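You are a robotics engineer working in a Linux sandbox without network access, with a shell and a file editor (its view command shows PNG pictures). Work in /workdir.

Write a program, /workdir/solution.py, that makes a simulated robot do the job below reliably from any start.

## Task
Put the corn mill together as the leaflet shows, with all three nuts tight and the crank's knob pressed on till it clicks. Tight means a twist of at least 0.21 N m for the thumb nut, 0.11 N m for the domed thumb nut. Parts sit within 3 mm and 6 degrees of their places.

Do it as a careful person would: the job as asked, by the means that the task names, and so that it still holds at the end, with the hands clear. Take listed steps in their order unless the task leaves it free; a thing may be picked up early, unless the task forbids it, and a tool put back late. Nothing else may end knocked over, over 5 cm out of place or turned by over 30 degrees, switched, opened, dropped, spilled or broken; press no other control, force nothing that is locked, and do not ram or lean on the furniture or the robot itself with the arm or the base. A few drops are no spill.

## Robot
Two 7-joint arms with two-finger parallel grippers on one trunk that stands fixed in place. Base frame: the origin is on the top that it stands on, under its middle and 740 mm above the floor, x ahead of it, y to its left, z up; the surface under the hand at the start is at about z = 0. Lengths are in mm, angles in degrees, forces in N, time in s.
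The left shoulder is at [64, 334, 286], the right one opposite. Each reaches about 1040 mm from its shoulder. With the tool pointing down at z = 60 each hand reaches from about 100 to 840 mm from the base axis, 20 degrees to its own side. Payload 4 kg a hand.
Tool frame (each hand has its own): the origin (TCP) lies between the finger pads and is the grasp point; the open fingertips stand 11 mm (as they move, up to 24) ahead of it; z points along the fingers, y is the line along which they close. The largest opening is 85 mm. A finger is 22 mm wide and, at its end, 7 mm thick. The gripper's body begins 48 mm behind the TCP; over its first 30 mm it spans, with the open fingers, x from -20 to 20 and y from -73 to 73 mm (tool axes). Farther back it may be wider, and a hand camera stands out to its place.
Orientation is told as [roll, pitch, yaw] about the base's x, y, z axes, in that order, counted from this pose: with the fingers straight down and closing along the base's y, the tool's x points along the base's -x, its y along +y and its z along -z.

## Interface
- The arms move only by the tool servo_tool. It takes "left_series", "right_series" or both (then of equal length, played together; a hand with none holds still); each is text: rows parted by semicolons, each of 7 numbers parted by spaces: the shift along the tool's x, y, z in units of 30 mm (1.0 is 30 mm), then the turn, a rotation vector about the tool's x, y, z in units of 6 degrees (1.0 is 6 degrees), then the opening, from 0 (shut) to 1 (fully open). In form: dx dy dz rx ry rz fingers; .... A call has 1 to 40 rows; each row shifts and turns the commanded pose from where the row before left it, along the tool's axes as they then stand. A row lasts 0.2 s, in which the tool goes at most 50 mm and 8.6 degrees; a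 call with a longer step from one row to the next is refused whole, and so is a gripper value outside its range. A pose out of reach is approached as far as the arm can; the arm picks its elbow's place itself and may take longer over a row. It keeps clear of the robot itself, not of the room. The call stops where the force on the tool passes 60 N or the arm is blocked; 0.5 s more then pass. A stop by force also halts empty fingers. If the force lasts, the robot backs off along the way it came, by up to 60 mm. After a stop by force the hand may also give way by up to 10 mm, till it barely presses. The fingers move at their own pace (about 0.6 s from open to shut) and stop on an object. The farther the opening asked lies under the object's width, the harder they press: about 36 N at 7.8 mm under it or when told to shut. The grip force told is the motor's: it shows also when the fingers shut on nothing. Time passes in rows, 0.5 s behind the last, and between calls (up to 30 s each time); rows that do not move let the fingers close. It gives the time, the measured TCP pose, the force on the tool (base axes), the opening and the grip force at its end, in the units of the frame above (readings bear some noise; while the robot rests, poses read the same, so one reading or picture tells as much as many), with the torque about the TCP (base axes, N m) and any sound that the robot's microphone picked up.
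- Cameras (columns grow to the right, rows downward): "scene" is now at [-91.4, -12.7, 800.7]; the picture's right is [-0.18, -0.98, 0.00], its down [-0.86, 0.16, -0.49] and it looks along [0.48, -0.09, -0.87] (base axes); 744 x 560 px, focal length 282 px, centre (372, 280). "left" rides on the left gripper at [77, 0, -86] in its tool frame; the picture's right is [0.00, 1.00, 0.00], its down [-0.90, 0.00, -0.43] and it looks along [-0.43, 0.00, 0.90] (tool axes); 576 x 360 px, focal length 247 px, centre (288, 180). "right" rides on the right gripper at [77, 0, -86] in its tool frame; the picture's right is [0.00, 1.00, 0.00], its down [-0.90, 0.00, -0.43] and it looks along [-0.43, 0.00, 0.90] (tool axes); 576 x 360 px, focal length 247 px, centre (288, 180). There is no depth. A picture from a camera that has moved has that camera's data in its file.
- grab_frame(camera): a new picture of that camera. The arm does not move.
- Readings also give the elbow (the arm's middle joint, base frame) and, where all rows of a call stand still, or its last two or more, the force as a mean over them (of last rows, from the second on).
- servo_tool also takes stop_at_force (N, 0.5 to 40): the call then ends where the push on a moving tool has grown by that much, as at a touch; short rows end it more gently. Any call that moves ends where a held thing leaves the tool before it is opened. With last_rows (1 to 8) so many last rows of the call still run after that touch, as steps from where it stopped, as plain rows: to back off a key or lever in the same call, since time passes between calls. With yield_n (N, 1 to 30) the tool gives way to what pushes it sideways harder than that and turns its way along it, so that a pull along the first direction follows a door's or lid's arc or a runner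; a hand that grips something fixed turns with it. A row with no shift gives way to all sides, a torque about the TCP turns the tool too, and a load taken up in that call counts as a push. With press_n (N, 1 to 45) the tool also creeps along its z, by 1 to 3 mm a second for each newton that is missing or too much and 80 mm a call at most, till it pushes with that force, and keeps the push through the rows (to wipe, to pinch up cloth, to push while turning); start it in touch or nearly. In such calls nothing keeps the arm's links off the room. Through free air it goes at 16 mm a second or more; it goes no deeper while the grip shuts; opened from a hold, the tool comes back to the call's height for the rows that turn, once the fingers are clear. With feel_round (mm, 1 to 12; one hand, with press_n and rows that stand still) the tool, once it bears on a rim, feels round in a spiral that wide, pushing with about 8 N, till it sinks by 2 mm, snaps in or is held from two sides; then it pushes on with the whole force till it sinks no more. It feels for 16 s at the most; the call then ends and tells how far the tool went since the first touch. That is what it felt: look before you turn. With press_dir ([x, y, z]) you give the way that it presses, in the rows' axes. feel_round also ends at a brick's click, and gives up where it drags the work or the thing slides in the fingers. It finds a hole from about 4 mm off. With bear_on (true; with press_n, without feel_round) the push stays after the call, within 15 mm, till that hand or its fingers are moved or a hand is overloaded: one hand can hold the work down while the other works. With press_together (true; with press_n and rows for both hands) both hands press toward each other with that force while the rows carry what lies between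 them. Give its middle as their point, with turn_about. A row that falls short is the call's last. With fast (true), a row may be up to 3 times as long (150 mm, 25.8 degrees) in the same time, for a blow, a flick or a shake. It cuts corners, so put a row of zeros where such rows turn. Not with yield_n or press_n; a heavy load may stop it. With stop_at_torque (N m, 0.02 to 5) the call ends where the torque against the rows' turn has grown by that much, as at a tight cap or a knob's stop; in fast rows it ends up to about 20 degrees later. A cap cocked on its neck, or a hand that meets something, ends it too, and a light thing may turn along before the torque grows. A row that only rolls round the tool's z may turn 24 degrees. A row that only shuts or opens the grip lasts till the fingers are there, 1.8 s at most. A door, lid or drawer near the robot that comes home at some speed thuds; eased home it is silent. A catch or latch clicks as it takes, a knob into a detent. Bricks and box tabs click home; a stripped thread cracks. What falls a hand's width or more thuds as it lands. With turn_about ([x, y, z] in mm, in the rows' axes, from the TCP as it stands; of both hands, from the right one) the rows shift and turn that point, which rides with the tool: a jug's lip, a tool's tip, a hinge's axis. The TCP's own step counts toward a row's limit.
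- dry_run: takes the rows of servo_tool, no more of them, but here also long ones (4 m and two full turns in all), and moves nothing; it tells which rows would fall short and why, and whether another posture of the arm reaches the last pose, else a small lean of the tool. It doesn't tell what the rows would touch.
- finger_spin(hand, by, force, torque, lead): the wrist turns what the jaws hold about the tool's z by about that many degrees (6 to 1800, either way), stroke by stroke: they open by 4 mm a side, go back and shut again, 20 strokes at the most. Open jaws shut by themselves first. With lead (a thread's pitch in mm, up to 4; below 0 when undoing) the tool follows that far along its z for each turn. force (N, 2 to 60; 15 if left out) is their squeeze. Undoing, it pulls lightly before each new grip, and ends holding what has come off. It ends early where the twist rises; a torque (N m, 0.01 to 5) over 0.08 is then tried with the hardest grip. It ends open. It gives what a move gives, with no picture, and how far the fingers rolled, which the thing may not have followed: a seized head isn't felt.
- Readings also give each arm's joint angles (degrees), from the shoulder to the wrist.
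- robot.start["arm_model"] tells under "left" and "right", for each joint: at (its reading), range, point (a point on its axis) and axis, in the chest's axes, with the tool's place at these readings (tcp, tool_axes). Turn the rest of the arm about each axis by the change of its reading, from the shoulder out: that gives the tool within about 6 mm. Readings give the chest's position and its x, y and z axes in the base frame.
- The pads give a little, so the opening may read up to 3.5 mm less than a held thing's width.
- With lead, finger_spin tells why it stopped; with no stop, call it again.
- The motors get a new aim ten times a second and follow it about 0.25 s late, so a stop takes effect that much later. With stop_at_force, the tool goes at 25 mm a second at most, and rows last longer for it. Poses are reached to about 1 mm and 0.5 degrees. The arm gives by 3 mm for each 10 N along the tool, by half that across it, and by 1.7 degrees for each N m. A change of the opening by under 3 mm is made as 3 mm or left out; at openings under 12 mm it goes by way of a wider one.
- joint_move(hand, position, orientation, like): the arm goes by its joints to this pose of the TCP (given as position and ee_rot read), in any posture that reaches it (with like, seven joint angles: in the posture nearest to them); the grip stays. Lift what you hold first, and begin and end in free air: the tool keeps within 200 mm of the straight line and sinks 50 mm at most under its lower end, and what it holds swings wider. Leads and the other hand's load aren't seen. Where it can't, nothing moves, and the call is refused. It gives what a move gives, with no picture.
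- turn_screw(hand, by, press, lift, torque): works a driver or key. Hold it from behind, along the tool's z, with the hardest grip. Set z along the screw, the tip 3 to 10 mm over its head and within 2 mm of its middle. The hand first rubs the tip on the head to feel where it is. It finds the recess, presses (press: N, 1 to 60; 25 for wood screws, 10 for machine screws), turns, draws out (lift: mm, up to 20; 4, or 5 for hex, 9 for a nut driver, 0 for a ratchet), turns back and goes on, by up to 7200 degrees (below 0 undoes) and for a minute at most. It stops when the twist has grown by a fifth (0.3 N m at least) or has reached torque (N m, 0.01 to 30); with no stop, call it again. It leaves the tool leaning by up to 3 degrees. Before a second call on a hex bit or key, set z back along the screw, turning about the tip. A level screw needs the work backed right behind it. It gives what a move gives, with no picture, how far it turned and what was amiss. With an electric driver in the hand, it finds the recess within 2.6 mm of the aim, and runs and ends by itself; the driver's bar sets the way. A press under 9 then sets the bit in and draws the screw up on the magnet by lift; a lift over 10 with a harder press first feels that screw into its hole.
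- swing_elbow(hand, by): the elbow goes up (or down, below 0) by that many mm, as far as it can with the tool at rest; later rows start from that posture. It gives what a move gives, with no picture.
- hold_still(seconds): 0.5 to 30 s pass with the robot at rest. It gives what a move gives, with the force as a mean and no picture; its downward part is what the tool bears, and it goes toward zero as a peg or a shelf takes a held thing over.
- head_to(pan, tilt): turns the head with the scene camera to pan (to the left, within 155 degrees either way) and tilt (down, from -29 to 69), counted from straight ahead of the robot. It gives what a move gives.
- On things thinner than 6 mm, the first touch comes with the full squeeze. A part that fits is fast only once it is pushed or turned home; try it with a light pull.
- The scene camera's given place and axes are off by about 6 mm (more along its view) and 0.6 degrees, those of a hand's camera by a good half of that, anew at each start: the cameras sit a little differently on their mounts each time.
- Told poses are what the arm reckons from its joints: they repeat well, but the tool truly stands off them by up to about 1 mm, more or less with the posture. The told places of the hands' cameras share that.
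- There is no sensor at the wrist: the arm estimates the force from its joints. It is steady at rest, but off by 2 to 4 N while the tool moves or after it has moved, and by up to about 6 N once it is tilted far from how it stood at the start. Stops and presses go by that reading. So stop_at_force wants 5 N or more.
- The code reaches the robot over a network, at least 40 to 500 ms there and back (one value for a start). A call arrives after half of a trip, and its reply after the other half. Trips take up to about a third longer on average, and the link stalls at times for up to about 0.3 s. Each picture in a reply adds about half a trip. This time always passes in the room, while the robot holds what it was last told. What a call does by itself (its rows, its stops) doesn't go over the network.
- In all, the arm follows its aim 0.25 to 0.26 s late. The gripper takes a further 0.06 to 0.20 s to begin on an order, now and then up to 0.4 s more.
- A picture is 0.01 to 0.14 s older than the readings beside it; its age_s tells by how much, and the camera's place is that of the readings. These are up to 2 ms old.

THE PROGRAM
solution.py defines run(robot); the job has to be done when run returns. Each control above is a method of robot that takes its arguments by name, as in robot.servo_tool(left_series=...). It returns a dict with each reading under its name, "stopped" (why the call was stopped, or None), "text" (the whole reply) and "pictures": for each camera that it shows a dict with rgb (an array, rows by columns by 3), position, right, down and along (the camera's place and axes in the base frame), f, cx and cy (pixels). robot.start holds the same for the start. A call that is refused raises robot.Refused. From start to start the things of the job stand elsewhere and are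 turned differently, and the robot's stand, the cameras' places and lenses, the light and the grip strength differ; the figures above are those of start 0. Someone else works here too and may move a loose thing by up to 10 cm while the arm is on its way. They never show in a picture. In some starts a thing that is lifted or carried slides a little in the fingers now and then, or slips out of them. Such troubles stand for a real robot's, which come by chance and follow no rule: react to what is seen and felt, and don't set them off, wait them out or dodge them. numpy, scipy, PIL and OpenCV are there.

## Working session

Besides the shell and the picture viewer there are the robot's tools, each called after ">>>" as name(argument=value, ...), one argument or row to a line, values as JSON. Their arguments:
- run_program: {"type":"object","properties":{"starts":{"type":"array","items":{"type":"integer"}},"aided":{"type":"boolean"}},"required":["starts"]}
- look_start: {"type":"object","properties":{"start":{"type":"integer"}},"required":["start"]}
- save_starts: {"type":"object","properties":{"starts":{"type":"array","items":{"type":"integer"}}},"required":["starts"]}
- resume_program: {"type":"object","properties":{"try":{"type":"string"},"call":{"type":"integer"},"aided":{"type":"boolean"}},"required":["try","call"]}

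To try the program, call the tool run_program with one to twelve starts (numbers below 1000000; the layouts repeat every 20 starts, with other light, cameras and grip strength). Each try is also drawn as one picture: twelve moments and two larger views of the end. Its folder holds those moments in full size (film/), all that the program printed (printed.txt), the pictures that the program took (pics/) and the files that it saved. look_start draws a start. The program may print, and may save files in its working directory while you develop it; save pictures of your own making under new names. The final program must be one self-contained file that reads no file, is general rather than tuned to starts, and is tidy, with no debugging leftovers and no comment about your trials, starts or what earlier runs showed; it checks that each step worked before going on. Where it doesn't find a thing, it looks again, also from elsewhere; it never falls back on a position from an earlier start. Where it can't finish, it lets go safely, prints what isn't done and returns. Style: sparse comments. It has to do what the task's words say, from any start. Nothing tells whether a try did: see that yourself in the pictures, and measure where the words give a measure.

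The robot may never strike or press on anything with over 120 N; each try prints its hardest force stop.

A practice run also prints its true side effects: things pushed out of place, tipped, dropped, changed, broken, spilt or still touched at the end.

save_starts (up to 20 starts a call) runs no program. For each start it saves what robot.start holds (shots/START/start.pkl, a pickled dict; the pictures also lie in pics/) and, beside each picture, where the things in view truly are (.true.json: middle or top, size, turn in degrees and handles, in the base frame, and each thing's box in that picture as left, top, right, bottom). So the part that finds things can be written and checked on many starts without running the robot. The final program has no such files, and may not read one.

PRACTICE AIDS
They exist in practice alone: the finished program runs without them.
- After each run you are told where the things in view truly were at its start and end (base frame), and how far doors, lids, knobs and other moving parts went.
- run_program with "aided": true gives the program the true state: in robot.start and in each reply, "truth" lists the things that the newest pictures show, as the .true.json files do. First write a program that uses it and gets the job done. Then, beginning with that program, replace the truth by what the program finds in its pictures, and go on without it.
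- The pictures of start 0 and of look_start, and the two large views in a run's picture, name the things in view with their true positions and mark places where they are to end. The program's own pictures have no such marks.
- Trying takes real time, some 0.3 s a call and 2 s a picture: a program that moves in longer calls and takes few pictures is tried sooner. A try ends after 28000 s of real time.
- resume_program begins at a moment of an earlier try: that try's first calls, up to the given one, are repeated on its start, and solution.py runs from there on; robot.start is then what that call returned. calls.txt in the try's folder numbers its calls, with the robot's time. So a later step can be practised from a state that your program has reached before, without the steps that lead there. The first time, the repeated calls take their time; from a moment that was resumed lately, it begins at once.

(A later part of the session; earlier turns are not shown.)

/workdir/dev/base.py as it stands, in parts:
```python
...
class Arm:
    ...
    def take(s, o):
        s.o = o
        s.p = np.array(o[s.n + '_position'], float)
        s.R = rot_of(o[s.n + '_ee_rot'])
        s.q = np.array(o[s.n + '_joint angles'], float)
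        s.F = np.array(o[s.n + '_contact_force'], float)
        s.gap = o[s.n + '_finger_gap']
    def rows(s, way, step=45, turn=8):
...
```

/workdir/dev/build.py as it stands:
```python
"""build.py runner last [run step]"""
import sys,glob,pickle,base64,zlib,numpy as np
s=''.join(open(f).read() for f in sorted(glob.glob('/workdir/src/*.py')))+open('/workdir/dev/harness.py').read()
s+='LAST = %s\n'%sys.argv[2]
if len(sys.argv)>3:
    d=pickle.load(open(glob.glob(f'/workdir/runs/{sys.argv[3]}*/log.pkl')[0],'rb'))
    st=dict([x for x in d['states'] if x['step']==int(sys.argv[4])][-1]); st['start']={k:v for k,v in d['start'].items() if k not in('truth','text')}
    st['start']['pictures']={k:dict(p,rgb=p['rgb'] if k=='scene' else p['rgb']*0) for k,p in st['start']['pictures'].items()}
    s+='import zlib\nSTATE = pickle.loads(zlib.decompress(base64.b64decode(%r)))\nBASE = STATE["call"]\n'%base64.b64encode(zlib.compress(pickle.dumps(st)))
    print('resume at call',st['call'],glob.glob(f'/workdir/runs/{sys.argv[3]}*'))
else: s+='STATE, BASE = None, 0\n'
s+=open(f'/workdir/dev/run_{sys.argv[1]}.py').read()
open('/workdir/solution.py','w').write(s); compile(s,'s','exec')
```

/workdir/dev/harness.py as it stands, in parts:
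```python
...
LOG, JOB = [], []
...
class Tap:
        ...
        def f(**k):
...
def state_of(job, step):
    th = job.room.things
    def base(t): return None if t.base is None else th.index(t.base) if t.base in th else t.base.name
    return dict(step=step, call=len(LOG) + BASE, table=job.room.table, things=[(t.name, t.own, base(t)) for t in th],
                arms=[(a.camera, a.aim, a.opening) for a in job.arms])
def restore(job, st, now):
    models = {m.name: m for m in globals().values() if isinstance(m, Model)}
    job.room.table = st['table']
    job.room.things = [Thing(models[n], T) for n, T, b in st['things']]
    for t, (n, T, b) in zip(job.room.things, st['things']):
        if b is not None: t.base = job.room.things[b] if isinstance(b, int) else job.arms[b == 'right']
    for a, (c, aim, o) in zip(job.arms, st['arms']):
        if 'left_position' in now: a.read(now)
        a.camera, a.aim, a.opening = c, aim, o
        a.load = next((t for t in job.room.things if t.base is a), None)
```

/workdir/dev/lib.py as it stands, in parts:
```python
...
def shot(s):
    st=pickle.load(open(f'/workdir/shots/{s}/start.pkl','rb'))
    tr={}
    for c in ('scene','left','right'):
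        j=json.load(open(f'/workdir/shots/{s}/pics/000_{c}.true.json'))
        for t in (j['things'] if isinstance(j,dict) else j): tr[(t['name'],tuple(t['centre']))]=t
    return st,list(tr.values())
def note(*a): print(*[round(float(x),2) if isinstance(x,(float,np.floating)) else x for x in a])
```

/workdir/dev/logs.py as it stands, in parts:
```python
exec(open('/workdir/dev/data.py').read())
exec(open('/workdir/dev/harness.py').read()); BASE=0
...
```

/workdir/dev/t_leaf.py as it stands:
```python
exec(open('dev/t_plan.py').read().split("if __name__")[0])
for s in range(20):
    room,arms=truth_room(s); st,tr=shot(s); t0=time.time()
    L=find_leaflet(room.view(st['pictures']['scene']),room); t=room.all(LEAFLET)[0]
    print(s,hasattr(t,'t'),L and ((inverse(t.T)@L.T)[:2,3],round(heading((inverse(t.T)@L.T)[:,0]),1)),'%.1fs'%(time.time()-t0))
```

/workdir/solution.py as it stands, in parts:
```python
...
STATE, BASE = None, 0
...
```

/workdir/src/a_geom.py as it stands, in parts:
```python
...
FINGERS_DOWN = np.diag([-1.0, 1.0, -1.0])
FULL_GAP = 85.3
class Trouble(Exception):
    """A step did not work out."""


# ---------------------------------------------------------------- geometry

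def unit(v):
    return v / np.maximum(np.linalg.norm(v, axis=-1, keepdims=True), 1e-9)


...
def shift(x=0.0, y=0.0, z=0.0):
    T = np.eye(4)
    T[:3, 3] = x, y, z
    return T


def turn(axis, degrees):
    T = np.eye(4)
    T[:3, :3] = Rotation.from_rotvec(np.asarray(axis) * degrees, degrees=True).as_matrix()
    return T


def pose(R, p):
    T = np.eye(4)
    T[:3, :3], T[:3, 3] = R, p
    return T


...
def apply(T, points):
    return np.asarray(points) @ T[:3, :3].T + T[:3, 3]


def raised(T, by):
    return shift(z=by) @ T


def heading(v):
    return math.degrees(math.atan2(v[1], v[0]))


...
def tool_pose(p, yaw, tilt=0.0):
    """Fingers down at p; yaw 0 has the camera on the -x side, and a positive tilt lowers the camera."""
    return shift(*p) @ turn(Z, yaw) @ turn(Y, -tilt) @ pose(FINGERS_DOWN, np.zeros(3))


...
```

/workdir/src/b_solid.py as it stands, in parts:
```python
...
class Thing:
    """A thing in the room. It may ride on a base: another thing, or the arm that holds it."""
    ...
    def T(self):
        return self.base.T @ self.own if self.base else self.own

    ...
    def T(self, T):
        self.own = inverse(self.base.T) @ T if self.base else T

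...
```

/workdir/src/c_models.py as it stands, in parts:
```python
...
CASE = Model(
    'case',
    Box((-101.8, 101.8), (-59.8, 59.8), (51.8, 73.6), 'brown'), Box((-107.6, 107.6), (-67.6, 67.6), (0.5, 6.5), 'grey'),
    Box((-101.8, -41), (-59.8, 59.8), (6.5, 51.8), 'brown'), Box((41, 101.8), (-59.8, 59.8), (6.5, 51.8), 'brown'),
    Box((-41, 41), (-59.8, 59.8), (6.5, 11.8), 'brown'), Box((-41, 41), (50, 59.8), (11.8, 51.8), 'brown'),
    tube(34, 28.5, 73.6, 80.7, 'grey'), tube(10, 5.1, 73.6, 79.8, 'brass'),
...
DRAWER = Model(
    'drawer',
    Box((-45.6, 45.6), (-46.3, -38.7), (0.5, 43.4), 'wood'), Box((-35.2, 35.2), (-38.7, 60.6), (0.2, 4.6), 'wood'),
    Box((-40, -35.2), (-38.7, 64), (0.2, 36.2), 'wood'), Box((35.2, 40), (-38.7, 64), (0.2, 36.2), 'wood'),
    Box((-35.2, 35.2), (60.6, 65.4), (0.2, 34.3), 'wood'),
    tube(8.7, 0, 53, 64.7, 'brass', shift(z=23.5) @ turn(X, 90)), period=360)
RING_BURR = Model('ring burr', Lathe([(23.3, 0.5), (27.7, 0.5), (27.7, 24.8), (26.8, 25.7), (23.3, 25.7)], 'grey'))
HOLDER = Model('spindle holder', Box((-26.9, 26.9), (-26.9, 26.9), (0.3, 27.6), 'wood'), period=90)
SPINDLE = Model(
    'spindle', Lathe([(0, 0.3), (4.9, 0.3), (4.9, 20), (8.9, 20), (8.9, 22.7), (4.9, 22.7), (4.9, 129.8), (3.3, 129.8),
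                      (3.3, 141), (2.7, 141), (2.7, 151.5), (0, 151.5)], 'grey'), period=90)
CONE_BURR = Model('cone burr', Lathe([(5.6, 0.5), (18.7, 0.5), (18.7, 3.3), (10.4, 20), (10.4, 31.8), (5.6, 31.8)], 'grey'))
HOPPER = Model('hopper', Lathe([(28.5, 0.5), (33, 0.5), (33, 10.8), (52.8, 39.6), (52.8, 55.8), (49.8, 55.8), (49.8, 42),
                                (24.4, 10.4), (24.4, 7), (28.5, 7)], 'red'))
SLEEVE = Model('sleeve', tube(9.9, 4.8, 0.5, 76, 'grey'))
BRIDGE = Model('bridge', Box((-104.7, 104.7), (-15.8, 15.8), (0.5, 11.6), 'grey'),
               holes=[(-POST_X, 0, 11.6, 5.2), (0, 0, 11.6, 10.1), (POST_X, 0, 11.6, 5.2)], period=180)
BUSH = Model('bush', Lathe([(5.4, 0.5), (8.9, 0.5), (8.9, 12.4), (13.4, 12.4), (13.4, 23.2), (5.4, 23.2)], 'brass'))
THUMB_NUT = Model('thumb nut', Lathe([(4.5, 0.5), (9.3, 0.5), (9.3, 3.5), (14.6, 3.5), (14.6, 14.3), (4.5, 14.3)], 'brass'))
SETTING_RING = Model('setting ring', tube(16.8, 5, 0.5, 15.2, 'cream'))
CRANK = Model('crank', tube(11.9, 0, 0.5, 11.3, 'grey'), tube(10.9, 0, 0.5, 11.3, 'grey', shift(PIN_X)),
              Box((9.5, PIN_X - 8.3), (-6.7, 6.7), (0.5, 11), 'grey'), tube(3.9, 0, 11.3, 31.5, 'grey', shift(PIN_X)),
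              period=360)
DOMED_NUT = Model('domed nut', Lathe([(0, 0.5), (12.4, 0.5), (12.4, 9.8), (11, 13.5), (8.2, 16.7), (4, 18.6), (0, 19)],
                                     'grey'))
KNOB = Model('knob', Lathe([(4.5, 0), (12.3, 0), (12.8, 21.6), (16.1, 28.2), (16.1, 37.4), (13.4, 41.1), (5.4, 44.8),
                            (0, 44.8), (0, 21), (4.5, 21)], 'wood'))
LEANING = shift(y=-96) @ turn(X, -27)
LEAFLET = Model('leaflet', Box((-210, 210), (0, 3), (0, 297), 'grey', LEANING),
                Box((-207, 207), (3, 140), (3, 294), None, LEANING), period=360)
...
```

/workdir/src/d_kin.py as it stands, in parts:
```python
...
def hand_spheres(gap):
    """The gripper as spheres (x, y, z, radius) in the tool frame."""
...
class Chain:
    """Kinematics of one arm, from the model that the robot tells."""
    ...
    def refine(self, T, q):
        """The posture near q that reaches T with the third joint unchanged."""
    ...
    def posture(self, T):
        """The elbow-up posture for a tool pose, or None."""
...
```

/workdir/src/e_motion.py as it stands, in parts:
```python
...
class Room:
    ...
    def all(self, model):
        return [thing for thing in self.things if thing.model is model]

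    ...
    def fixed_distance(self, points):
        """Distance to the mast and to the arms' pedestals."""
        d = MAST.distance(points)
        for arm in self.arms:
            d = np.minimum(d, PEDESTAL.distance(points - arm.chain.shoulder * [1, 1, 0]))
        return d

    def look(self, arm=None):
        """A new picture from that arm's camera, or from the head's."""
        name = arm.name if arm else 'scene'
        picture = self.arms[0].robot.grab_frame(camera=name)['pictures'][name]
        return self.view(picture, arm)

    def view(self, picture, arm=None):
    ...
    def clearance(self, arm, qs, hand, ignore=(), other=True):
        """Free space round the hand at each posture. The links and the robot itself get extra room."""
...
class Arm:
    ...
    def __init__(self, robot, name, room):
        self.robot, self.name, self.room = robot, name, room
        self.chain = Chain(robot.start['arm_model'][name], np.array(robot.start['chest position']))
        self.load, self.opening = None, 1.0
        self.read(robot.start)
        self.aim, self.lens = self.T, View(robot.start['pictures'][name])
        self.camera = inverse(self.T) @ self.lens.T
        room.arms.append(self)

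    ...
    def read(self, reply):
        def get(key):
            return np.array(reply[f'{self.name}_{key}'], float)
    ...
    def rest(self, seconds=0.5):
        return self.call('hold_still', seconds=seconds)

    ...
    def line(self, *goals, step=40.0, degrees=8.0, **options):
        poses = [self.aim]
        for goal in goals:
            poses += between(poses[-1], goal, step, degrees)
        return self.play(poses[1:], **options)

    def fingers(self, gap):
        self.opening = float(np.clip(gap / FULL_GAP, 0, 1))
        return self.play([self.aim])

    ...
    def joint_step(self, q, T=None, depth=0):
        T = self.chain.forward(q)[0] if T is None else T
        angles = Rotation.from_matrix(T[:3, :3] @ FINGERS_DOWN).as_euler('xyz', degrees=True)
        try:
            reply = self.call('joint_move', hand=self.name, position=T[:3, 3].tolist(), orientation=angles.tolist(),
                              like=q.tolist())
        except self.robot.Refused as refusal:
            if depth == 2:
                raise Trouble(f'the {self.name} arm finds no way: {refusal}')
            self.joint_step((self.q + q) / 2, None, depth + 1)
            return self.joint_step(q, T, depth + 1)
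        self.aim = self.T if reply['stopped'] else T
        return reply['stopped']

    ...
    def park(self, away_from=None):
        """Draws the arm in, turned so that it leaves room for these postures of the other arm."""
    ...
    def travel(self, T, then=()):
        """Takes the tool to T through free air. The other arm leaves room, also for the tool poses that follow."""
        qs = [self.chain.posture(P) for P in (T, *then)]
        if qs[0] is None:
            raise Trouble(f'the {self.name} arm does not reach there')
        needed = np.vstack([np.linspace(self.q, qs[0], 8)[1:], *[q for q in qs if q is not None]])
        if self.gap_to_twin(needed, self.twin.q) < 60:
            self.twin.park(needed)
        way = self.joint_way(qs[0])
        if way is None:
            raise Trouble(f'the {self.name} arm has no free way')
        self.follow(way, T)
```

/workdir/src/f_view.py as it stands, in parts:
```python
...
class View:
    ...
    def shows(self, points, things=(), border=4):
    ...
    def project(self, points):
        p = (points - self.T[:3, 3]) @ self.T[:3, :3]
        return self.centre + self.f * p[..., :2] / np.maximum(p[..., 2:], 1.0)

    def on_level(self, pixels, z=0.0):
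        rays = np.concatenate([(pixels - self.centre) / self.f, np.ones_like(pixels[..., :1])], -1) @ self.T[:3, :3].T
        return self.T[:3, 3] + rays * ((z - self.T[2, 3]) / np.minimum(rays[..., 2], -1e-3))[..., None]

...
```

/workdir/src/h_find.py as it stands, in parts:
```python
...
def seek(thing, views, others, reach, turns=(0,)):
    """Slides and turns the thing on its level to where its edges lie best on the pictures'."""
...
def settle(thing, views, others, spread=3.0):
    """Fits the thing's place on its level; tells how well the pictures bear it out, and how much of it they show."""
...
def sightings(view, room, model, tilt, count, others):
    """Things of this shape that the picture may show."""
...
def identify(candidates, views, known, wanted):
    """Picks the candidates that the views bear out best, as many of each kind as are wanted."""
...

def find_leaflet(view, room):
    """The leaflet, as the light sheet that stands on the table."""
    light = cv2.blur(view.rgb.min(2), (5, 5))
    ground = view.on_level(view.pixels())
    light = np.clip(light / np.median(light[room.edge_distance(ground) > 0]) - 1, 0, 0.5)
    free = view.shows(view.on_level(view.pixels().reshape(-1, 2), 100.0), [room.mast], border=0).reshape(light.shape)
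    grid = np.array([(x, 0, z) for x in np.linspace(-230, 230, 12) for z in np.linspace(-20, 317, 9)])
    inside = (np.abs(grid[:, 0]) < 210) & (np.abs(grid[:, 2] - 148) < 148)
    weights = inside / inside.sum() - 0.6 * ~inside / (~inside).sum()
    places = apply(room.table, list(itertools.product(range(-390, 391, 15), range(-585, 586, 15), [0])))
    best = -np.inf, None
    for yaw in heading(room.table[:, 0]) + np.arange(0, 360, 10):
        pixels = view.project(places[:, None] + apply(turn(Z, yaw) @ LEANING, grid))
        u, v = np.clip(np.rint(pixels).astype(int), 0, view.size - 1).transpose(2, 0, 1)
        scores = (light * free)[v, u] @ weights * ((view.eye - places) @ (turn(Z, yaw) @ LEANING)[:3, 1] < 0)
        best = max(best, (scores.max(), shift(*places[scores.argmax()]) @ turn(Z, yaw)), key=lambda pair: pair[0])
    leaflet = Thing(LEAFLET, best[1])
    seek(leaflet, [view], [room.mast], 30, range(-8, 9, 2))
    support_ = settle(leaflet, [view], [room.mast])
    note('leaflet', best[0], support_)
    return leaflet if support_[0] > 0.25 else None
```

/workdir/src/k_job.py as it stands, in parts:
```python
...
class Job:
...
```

View /workdir/m.png

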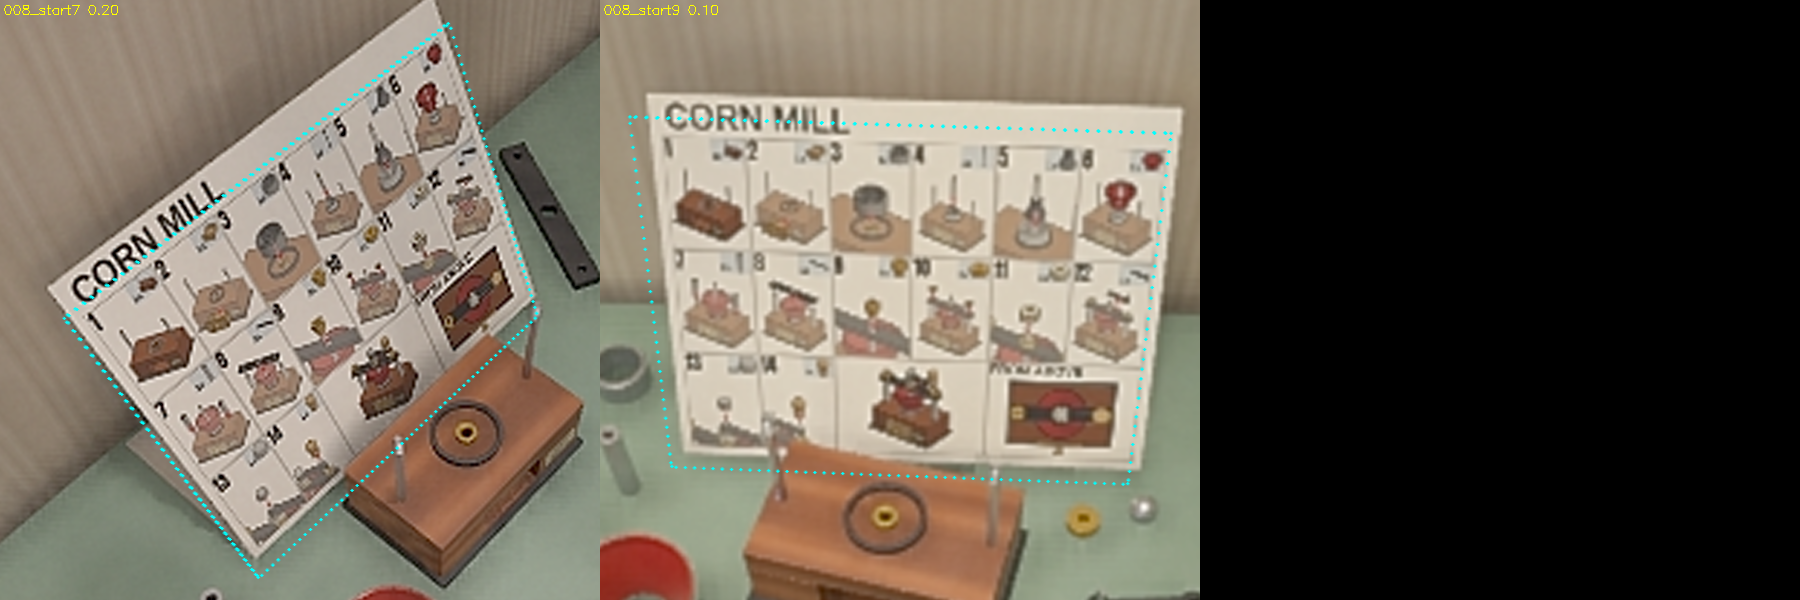

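```bash
cd /workdir; export OMP_NUM_THREADS=1 OPENBLAS_NUM_THREADS=1
python - <<'E'
s=open('src/h_find.py').read()
i=s.index('def find_leaflet')
s=s[:i]+'''def find_leaflet(view, room):
    """The leaflet, as a light sheet full of print that stands on the table; None if there is none."""
    light, window = cv2.GaussianBlur(view.rgb.min(2), (0, 0), 0.7) + 8, np.ones((9, 9))
    printed = np.minimum(1 - light / cv2.morphologyEx(light, cv2.MORPH_CLOSE, window), 0.3)
    printed *= view.shows(view.on_level(view.pixels().reshape(-1, 2), 100.0), [room.mast]).reshape(light.shape)
    printed = np.minimum(cv2.blur(printed, (11, 11)), 0.1)
    grid = np.array([(x, 0, z) for x in np.linspace(-235, 235, 11) for z in np.linspace(-25, 322, 8)])
    inside = (np.abs(grid[:, 0]) < 210) & (np.abs(grid[:, 2] - 148) < 148)
    weights = inside / inside.sum() - 0.6 * ~inside / (~inside).sum()
    places = apply(room.table, list(itertools.product(range(-400, 401, 20), range(-600, 601, 20), [0])))
    found = []
    for yaw in heading(room.table[:, 0]) + np.arange(0, 360, 10):
        face = turn(Z, yaw) @ LEANING
        pixels = view.project(places[:, None] + apply(face, grid))
        u, v = np.clip(np.rint(pixels).astype(int), 0, view.size - 1).transpose(2, 0, 1)
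        scores = printed[v, u] @ weights * (unit(places - view.eye) @ face[:3, 1] > 0.3)
        found.append((scores.max(), Thing(LEAFLET, shift(*places[scores.argmax()]) @ turn(Z, yaw))))
    leaflets = [leaflet for _, leaflet in sorted(found, key=lambda pair: -pair[0])[:2]]
    for leaflet in leaflets:
        seek(leaflet, [view], [room.mast], 45, range(-6, 7, 2))
    scores = [settle(leaflet, [view], [room.mast])[0] for leaflet in leaflets]
    note('leaflet', max(f[0] for f in found), np.array(scores))
    return leaflets[np.argmax(scores)] if max(scores) > 0.35 else None
'''
open('src/h_find.py','w').write(s)
E
python dev/t_leaf.py | paste - -
```

```text
leaflet 0.06 [0.24 0.71]	0 True (array([ -8.25, -23.65]), 0.8) 3.4s
leaflet 0.06 [0.43 0.24]	1 True (array([8.19, 1.93]), -3.7) 2.2s
leaflet 0.06 [0.45 0.23]	2 False (array([-1.42, -1.8 ]), -3.7) 2.2s
leaflet 0.06 [0.33 0.19]	3 False None 2.4s
leaflet 0.06 [0.45 0.49]	4 False (array([ 2.28, 16.  ]), -3.5) 2.3s
leaflet 0.06 [0.54 0.54]	5 True (array([-6.21, -1.53]), 3.0) 2.1s
leaflet 0.06 [0.43 0.28]	6 True (array([-5.91, -0.77]), -4.0) 2.2s
leaflet 0.06 [0.36 0.39]	7 True (array([  49.97, -107.86]), -122.0) 2.2s
leaflet 0.05 [0.73 0.2 ]	8 False (array([-4.45,  8.89]), 0.4) 2.1s
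leaflet 0.06 [0.29 0.26]	9 True None 2.1s
leaflet 0.06 [0.34 0.52]	10 True (array([-6.2 , 17.98]), 0.8) 2.2s
leaflet 0.06 [0.28 0.26]	11 False None 2.4s
leaflet 0.07 [0.57 0.41]	12 False (array([-45.43,  21.36]), -0.3) 2.5s
leaflet 0.06 [0.45 0.46]	13 False (array([  3.19, -29.91]), -0.1) 2.2s
leaflet 0.06 [0.34 0.28]	14 False None 1.9s
leaflet 0.07 [0.42 0.23]	15 False (array([-34.8 , -20.87]), -5.7) 2.2s
leaflet 0.05 [0.2  0.21]	16 False None 2.4s
leaflet 0.06 [0.27 0.43]	17 True (array([  0.01, -16.68]), 2.4) 2.2s
leaflet 0.06 [0.23 0.32]	18 False None 2.2s
leaflet 0.07 [0.3  0.29]	19 False None 2.2s
```

```bash
cd /workdir; export OMP_NUM_THREADS=1 OPENBLAS_NUM_THREADS=1
python - <<'E'
s=open('src/h_find.py').read()
i=s.index('def find_leaflet')
s=s[:i]+'''def find_leaflet(view, room):
    """The leaflet, as a light sheet full of print that stands on the table; None if there is none."""
    light = np.log(cv2.GaussianBlur(view.rgb.min(2), (0, 0), 0.7) + 8)
    sheet = cv2.morphologyEx(light, cv2.MORPH_CLOSE, np.ones((9, 9)))
    free = view.shows(view.on_level(view.pixels().reshape(-1, 2), 100.0), [room.mast]).reshape(light.shape)
    printed = np.minimum(cv2.blur(np.minimum(sheet - light, 0.3) * free, (11, 11)), 0.1)
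    grid = np.array(list(itertools.product(np.linspace(-1, 1, 8), [0], np.linspace(-1, 1, 6))))
    border = np.abs(grid).max(1) == 1

    def best(places, yaw, margin):
        face = turn(Z, yaw) @ LEANING @ shift(z=148.5)
        inner, outer = [view.project(places[:, None] + apply(face, grid * [210 + by, 0, 148.5 + by])) for by in (-margin, margin)]
        inner, outer = [tuple(np.clip(np.rint(p).astype(int), 0, view.size - 1).T[::-1]) for p in (inner, outer)]
        step = np.clip(sheet[inner] - sheet[outer], -0.15, 0.15) * free[inner] * free[outer]
        scores = (step[border].mean(0) + printed[inner].mean(0)) * (unit(places - view.eye) @ face[:3, 1] > 0.3)
        return scores.max(), places[scores.argmax()].tolist(), yaw
    places = apply(room.table, list(itertools.product(range(-400, 401, 20), range(-600, 601, 20), [0])))
    rough = sorted(best(places, yaw, 25) for yaw in range(0, 360, 10))[-2:]
    around = np.array(list(itertools.product(range(-40, 41, 4), range(-40, 41, 4), [0])))
    score, place, yaw = max(best(place + around, yaw + by, 6) for _, place, yaw in rough for by in range(-12, 13))
    note('leaflet', score)
    return Thing(LEAFLET, shift(*place) @ turn(Z, yaw)) if score > 0.1 else None
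'''
open('src/h_find.py','w').write(s)
E
python dev/t_leaf.py | paste - -
```

```text
leaflet 0.2	0 True (array([ -1.83, -19.43]), -0.0) 3.5s
leaflet 0.22	1 True (array([7.59, 0.63]), 1.0) 2.3s
leaflet 0.18	2 False (array([ 0.14, 13.  ]), -2.3) 2.2s
leaflet 0.19	3 False (array([-68.12,   5.07]), 1.4) 2.3s
leaflet 0.19	4 False (array([3.94, 9.01]), -2.9) 2.2s
leaflet 0.19	5 True (array([-1.87,  0.9 ]), 1.0) 2.1s
leaflet 0.2	6 True (array([-4.93,  4.21]), -2.0) 2.1s
leaflet 0.19	7 True (array([20.87, 30.59]), -3.0) 2.2s
leaflet 0.17	8 False (array([-4.04,  0.99]), -0.9) 2.3s
leaflet 0.14	9 True (array([ 7.89, 20.81]), -1.0) 1.9s
leaflet 0.19	10 True (array([-2.53, 12.26]), -1.0) 1.9s
leaflet 0.19	11 False (array([-4.  ,  5.03]), -4.5) 2.0s
leaflet 0.2	12 False (array([-51.82,  13.08]), -0.4) 2.4s
leaflet 0.18	13 False (array([4., 9.]), -0.0) 1.8s
leaflet 0.19	14 False (array([3.99, 9.  ]), 2.0) 1.9s
leaflet 0.2	15 False (array([-32.  , -14.99]), -1.0) 2.6s
leaflet 0.17	16 False (array([16.15,  5.03]), 1.6) 2.4s
leaflet 0.18	17 True (array([-1.99, 24.94]), 3.0) 2.2s
leaflet 0.17	18 False (array([-132.12,   17.08]), -0.4) 2.4s
leaflet 0.2	19 False (array([87.97,  5.01]), -0.9) 2.5s
```

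```bash
cd /workdir; export OMP_NUM_THREADS=1 OPENBLAS_NUM_THREADS=1
python - <<'E'
s=open('src/a_geom.py').read()
s=s.replace('''    """A step did not work out."""
''','''    """A step did not work out."""


class NoWay(Trouble):
    """An arm cannot get somewhere; nothing has been touched."""
''')
open('src/a_geom.py','w').write(s)
s=open('src/e_motion.py').read()
s=s.replace("raise Trouble(f'the {self.name} arm finds no way: {refusal}')","raise NoWay(f'the {self.name} arm finds no way: {refusal}') from refusal")
s=s.replace("raise Trouble(f'the {self.name} arm does not reach there')","raise NoWay(f'the {self.name} arm does not reach there')")
s=s.replace("raise Trouble(f'the {self.name} arm has no free way')","raise NoWay(f'the {self.name} arm has no free way')")
open('src/e_motion.py','w').write(s)
E
cat > src/j_scout.py <<'E'


# ---------------------------------------------------------------- looking around

# Things that may be taken for each other are told apart together; the big ones come first.
KINDS = ([CASE], [DRAWER], [HOPPER], [HOLDER], [BRIDGE], [CRANK], [KNOB], [RING_BURR, SLEEVE, SLEEVE, CONE_BURR],
         [BUSH, THUMB_NUT, THUMB_NUT, SETTING_RING], [DOMED_NUT])


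class Station:
    """A tool pose from which an arm's camera sees the target, clear of the fingers."""

    def __init__(self, arm, target, yaw, tilt, distance):
        sight = apply(arm.camera, distance * unit(np.array([0, -0.24, 1])))
        self.arm, self.T, self.distance = arm, tool_pose(target, yaw, tilt) @ shift(*-sight), distance
        self.q, hand = arm.chain.posture(self.T), hand_spheres(FULL_GAP)
        self.free = (self.q is not None and (apply(self.T, hand[:, :3])[:, 2] - hand[:, 3]).min() > arm.room.floor
                     and arm.room.clearance(arm, self.q, hand, other=False)[0] > 25)

    def covers(self, points, things=()):
        lens = self.arm.lens
        lens.T = self.T @ self.arm.camera
        row = lens.project(points)[:, 1] / lens.size[1]
        return lens.shows(points, things, 15) & (row < 0.63) & (np.linalg.norm(points - lens.eye, axis=1) < self.distance + 100)

    def effort(self):
        return 1 + np.abs(self.q - self.arm.q).max() / 250

    def visit(self):
        """The picture from there, or None if the arm finds no way."""
        try:
            self.arm.travel(self.T)
        except NoWay:
            return None
        return self.arm.room.look(self.arm)


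class Scout:
    """Keeps the room's list of things true to what the cameras show."""

    def __init__(self, room):
        self.room = room
        cells = apply(room.table, list(itertools.product(range(-385, 386, 22), range(-583, 584, 22), [10])))
        self.cells = cells[room.fixed_distance(cells) > 10]

    @property
    def free_arms(self):
        return [arm for arm in self.room.arms if arm.load is None]

    def survey(self):
        room = self.room
        for arm in room.arms:
            arm.fingers(FULL_GAP)
            arm.line(raised(arm.T, max(room.floor + 40 - arm.T[2, 3], 0)))
        for arm in room.arms:
            views = [room.look(arm)]
            arm.park()
            note('calibrated', calibrate(arm, views + [room.look(arm)]))
        leaflet = find_leaflet(room.look(), room)
        if leaflet:
            room.things.append(leaflet)
            room.floor = 200.0
        views = self.search([model for kind in KINDS for model in kind])
        if leaflet:
            seek(leaflet, views, room.things, 36, np.arange(-5, 5.1))
            note('leaflet', settle(leaflet, views, room.things))
        if room.all(CASE) and room.all(HOLDER):
            room.floor = 100.0

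    def sweep(self, cells, distance, spare):
        """Takes pictures till they show all but so many of the cells, as far as the arms can."""
        stations = []
        for arm, (x, y) in itertools.product(self.free_arms, np.unique(np.rint(cells[:, :2] / 100), axis=0) * 100):
            target = np.array([x, y, 0])
            for yaw in heading(target - arm.chain.shoulder) + np.array([0, 90, 180, 270]):
                tries = (Station(arm, target, yaw, tilt, distance + more) for tilt, more in ((-10, 0), (5, 80)))
                stations += itertools.islice((station for station in tries if station.free), 1)
        covered, worth, views = {station: station.covers(cells) for station in stations}, np.ones(len(cells)), []
        while stations and worth.sum() > spare and len(views) < 12:
            stations.sort(key=lambda station: -worth[covered[station]].sum() / station.effort())
            gains = [worth[station.covers(cells, self.room.things)].sum() / station.effort() for station in stations[:10]]
            if max(gains) < spare / 10:
                break
            station = stations.pop(np.argmax(gains))
            view = station.visit()
            if view:
                views.append(view)
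                worth[covered[station]] *= 0.5
                worth[self.shown(cells, view)] = 0
        note('swept', len(cells), len(views), worth.sum())
        return views

    def shown(self, cells, view):
        return view.shows(cells, self.room.things, 15) & (np.linalg.norm(cells - view.eye, axis=1) < 520)

    def recognise(self, wanted, fresh, views):
        """Adds those of the wanted things that the fresh pictures show; tells which are still wanted."""
        things, wanted = self.room.things, list(wanted)
        for kind in KINDS:
            models = [model for model in wanted if model in kind]
            candidates = [thing for model, view in itertools.product(dict.fromkeys(models), fresh) for thing in sightings(
                view, self.room, model, 83 if model is KNOB else 0, kind.count(model) + (1 if model.radius > 40 else 3), things)]
            for thing in identify(candidates, views, things, models):
                things.append(thing)
                wanted.remove(thing.model)
                if thing.model is HOLDER:
                    things.append(Thing(SPINDLE, shift(z=8), thing))
        return wanted

    def search(self, wanted):
        """Looks the table over, ever more closely, till the wanted things are found; gives the pictures."""
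        views = []
        for times, distance, spare in (1, 400, 60), (1, 360, 4), (2, 330, 30):
            cells = self.cells[np.all([thing.distance(self.cells) > 8 for thing in self.room.things] + [self.cells[:, 2] > 0], 0)]
            cells = cells[sum((self.shown(cells, view) for view in views), np.zeros(len(cells))) < times]
            fresh = self.sweep(cells, distance, spare)
            views += fresh
            wanted = self.recognise(wanted, fresh, views)
            note('still wanted', [m.name for m in wanted])
            if not wanted:
                break
        return views

    def look_closely(self, points, distance, yaw, spread):
        """A picture of the points, taken towards about this heading; None if there is none to be had."""
        options = [(abs(by) / 40 + abs(tilt) / 30, Station(arm, points.mean(0), yaw + by, tilt, distance))
                   for arm in self.free_arms for by in range(-spread, spread + 1, 15) for tilt in (0, 15, -15)]
        options = [(cost + station.effort() - 6 * station.covers(points, self.room.things).mean(), station)
                   for cost, station in options if station.free]
        return next(filter(None, (station.visit() for _, station in sorted(options, key=lambda pair: pair[0])[:4])), None)
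E
cat > dev/run_scout.py <<'E'

def run(robot):
    tap, states = Tap(robot, robot.start), []
    try:
        job = Job(tap); JOB.append(job)
        scout = Scout(job.room)
        scout.survey()
        states.append(state_of(job, 0))
        case = job.case
        for side in (-1, 1):
            points = apply(case.T, [(x, side * 62, z) for x in (-40, 0, 40) for z in (15, 50)])
            view = scout.look_closely(points, 280, heading(-side * case.T[:3, 1]), 45)
            note('side', side, view and view.arm.name)
        job.arms[0].rest()
        states.append(state_of(job, 0))
    except Exception:
        note(traceback.format_exc()[-1500:]); print(traceback.format_exc()[-150:])
    finally:
        pickle.dump(dict(log=LOG, start=robot.start, now=robot.start, states=states, state=STATE), open('log.pkl', 'wb'))
E
cat > dev/fake.py <<'E'
"""A kinematic stand-in for the robot, to catch plain errors before a real try."""
exec(open('/workdir/dev/data.py').read())
class Sim:
    class Refused(Exception): pass
    def __init__(self,s):
        self.start,self.truth=shot(s); self.now={k:v for k,v in self.start.items() if k!='pictures'}; self.t=0
        self.chain={n:Chain(self.start['arm_model'][n],np.array(self.start['chest position'])) for n in('left','right')}
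    def T(self,n): return pose(Rotation.from_euler('xyz',self.now[n+'_ee_rot'],degrees=True).as_matrix()@FINGERS_DOWN,self.now[n+'_position'])
    def set(self,n,T,q):
        self.now[n+'_position']=T[:3,3]; self.now[n+'_ee_rot']=Rotation.from_matrix(T[:3,:3]@FINGERS_DOWN).as_euler('xyz',degrees=True); self.now[n+'_joint angles']=q
    def reply(self): return dict(self.now,stopped=None,text='')
    def joint_move(self,hand,position,orientation,like):
        self.set(hand,pose(Rotation.from_euler('xyz',orientation,degrees=True).as_matrix()@FINGERS_DOWN,position),like); return self.reply()
    def hold_still(self,seconds): return self.reply()
    def servo_tool(self,**k):
        for n in('left','right'):
            for row in k.get(n+'_series','').split(';'):
                if row:
                    v=np.array(row.split(),float); T=self.T(n)@shift(*v[:3]*30)@turn(v[3:6],6)
                    self.set(n,T,self.chain[n].refine(T,self.now[n+'_joint angles'])); self.now[n+'_finger_gap']=v[6]*FULL_GAP
        return self.reply()
    def grab_frame(self,camera): return dict(pictures=self.start['pictures'])
E
cat > /tmp/a.py <<'E'
exec(open('dev/fake.py').read())
for s in (0,7):
    t0=time.time(); r=Sim(s); job=Job(r); sc=Scout(job.room); sc.recognise=lambda w,f,v:w
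    calibrate=lambda a,v:0
    sc.survey(); print(time.time()-t0)
E
python /tmp/a.py; python dev/build.py scout 0
```

```text
calibrated 0
calibrated 0
leaflet 0.2
swept 1713 8 53.75
still wanted ['case', 'drawer', 'hopper', 'spindle holder', 'bridge', 'crank', 'knob', 'ring burr', 'sleeve', 'sleeve', 'cone burr', 'bush', 'thumb nut', 'thumb nut', 'setting ring', 'domed nut']
swept 72 3 28.5
still wanted ['case', 'drawer', 'hopper', 'spindle holder', 'bridge', 'crank', 'knob', 'ring burr', 'sleeve', 'sleeve', 'cone burr', 'bush', 'thumb nut', 'thumb nut', 'setting ring', 'domed nut']
swept 428 6 19.5
still wanted ['case', 'drawer', 'hopper', 'spindle holder', 'bridge', 'crank', 'knob', 'ring burr', 'sleeve', 'sleeve', 'cone burr', 'bush', 'thumb nut', 'thumb nut', 'setting ring', 'domed nut']
leaflet (0.0887758012881032, 0.387719298245614)
8.161954879760742
calibrated 0
calibrated 0
leaflet 0.2
swept 1713 7 52.0
still wanted ['case', 'drawer', 'hopper', 'spindle holder', 'bridge', 'crank', 'knob', 'ring burr', 'sleeve', 'sleeve', 'cone burr', 'bush', 'thumb nut', 'thumb nut', 'setting ring', 'domed nut']
swept 59 3 18.0
still wanted ['case', 'drawer', 'hopper', 'spindle holder', 'bridge', 'crank', 'knob', 'ring burr', 'sleeve', 'sleeve', 'cone burr', 'bush', 'thumb nut', 'thumb nut', 'setting ring', 'domed nut']
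swept 595 8 16.75
still wanted ['case', 'drawer', 'hopper', 'spindle holder', 'bridge', 'crank', 'knob', 'ring burr', 'sleeve', 'sleeve', 'cone burr', 'bush', 'thumb nut', 'thumb nut', 'setting ring', 'domed nut']
leaflet (0.12341819031475981, 0.38413361169102295)
13.689932823181152
```

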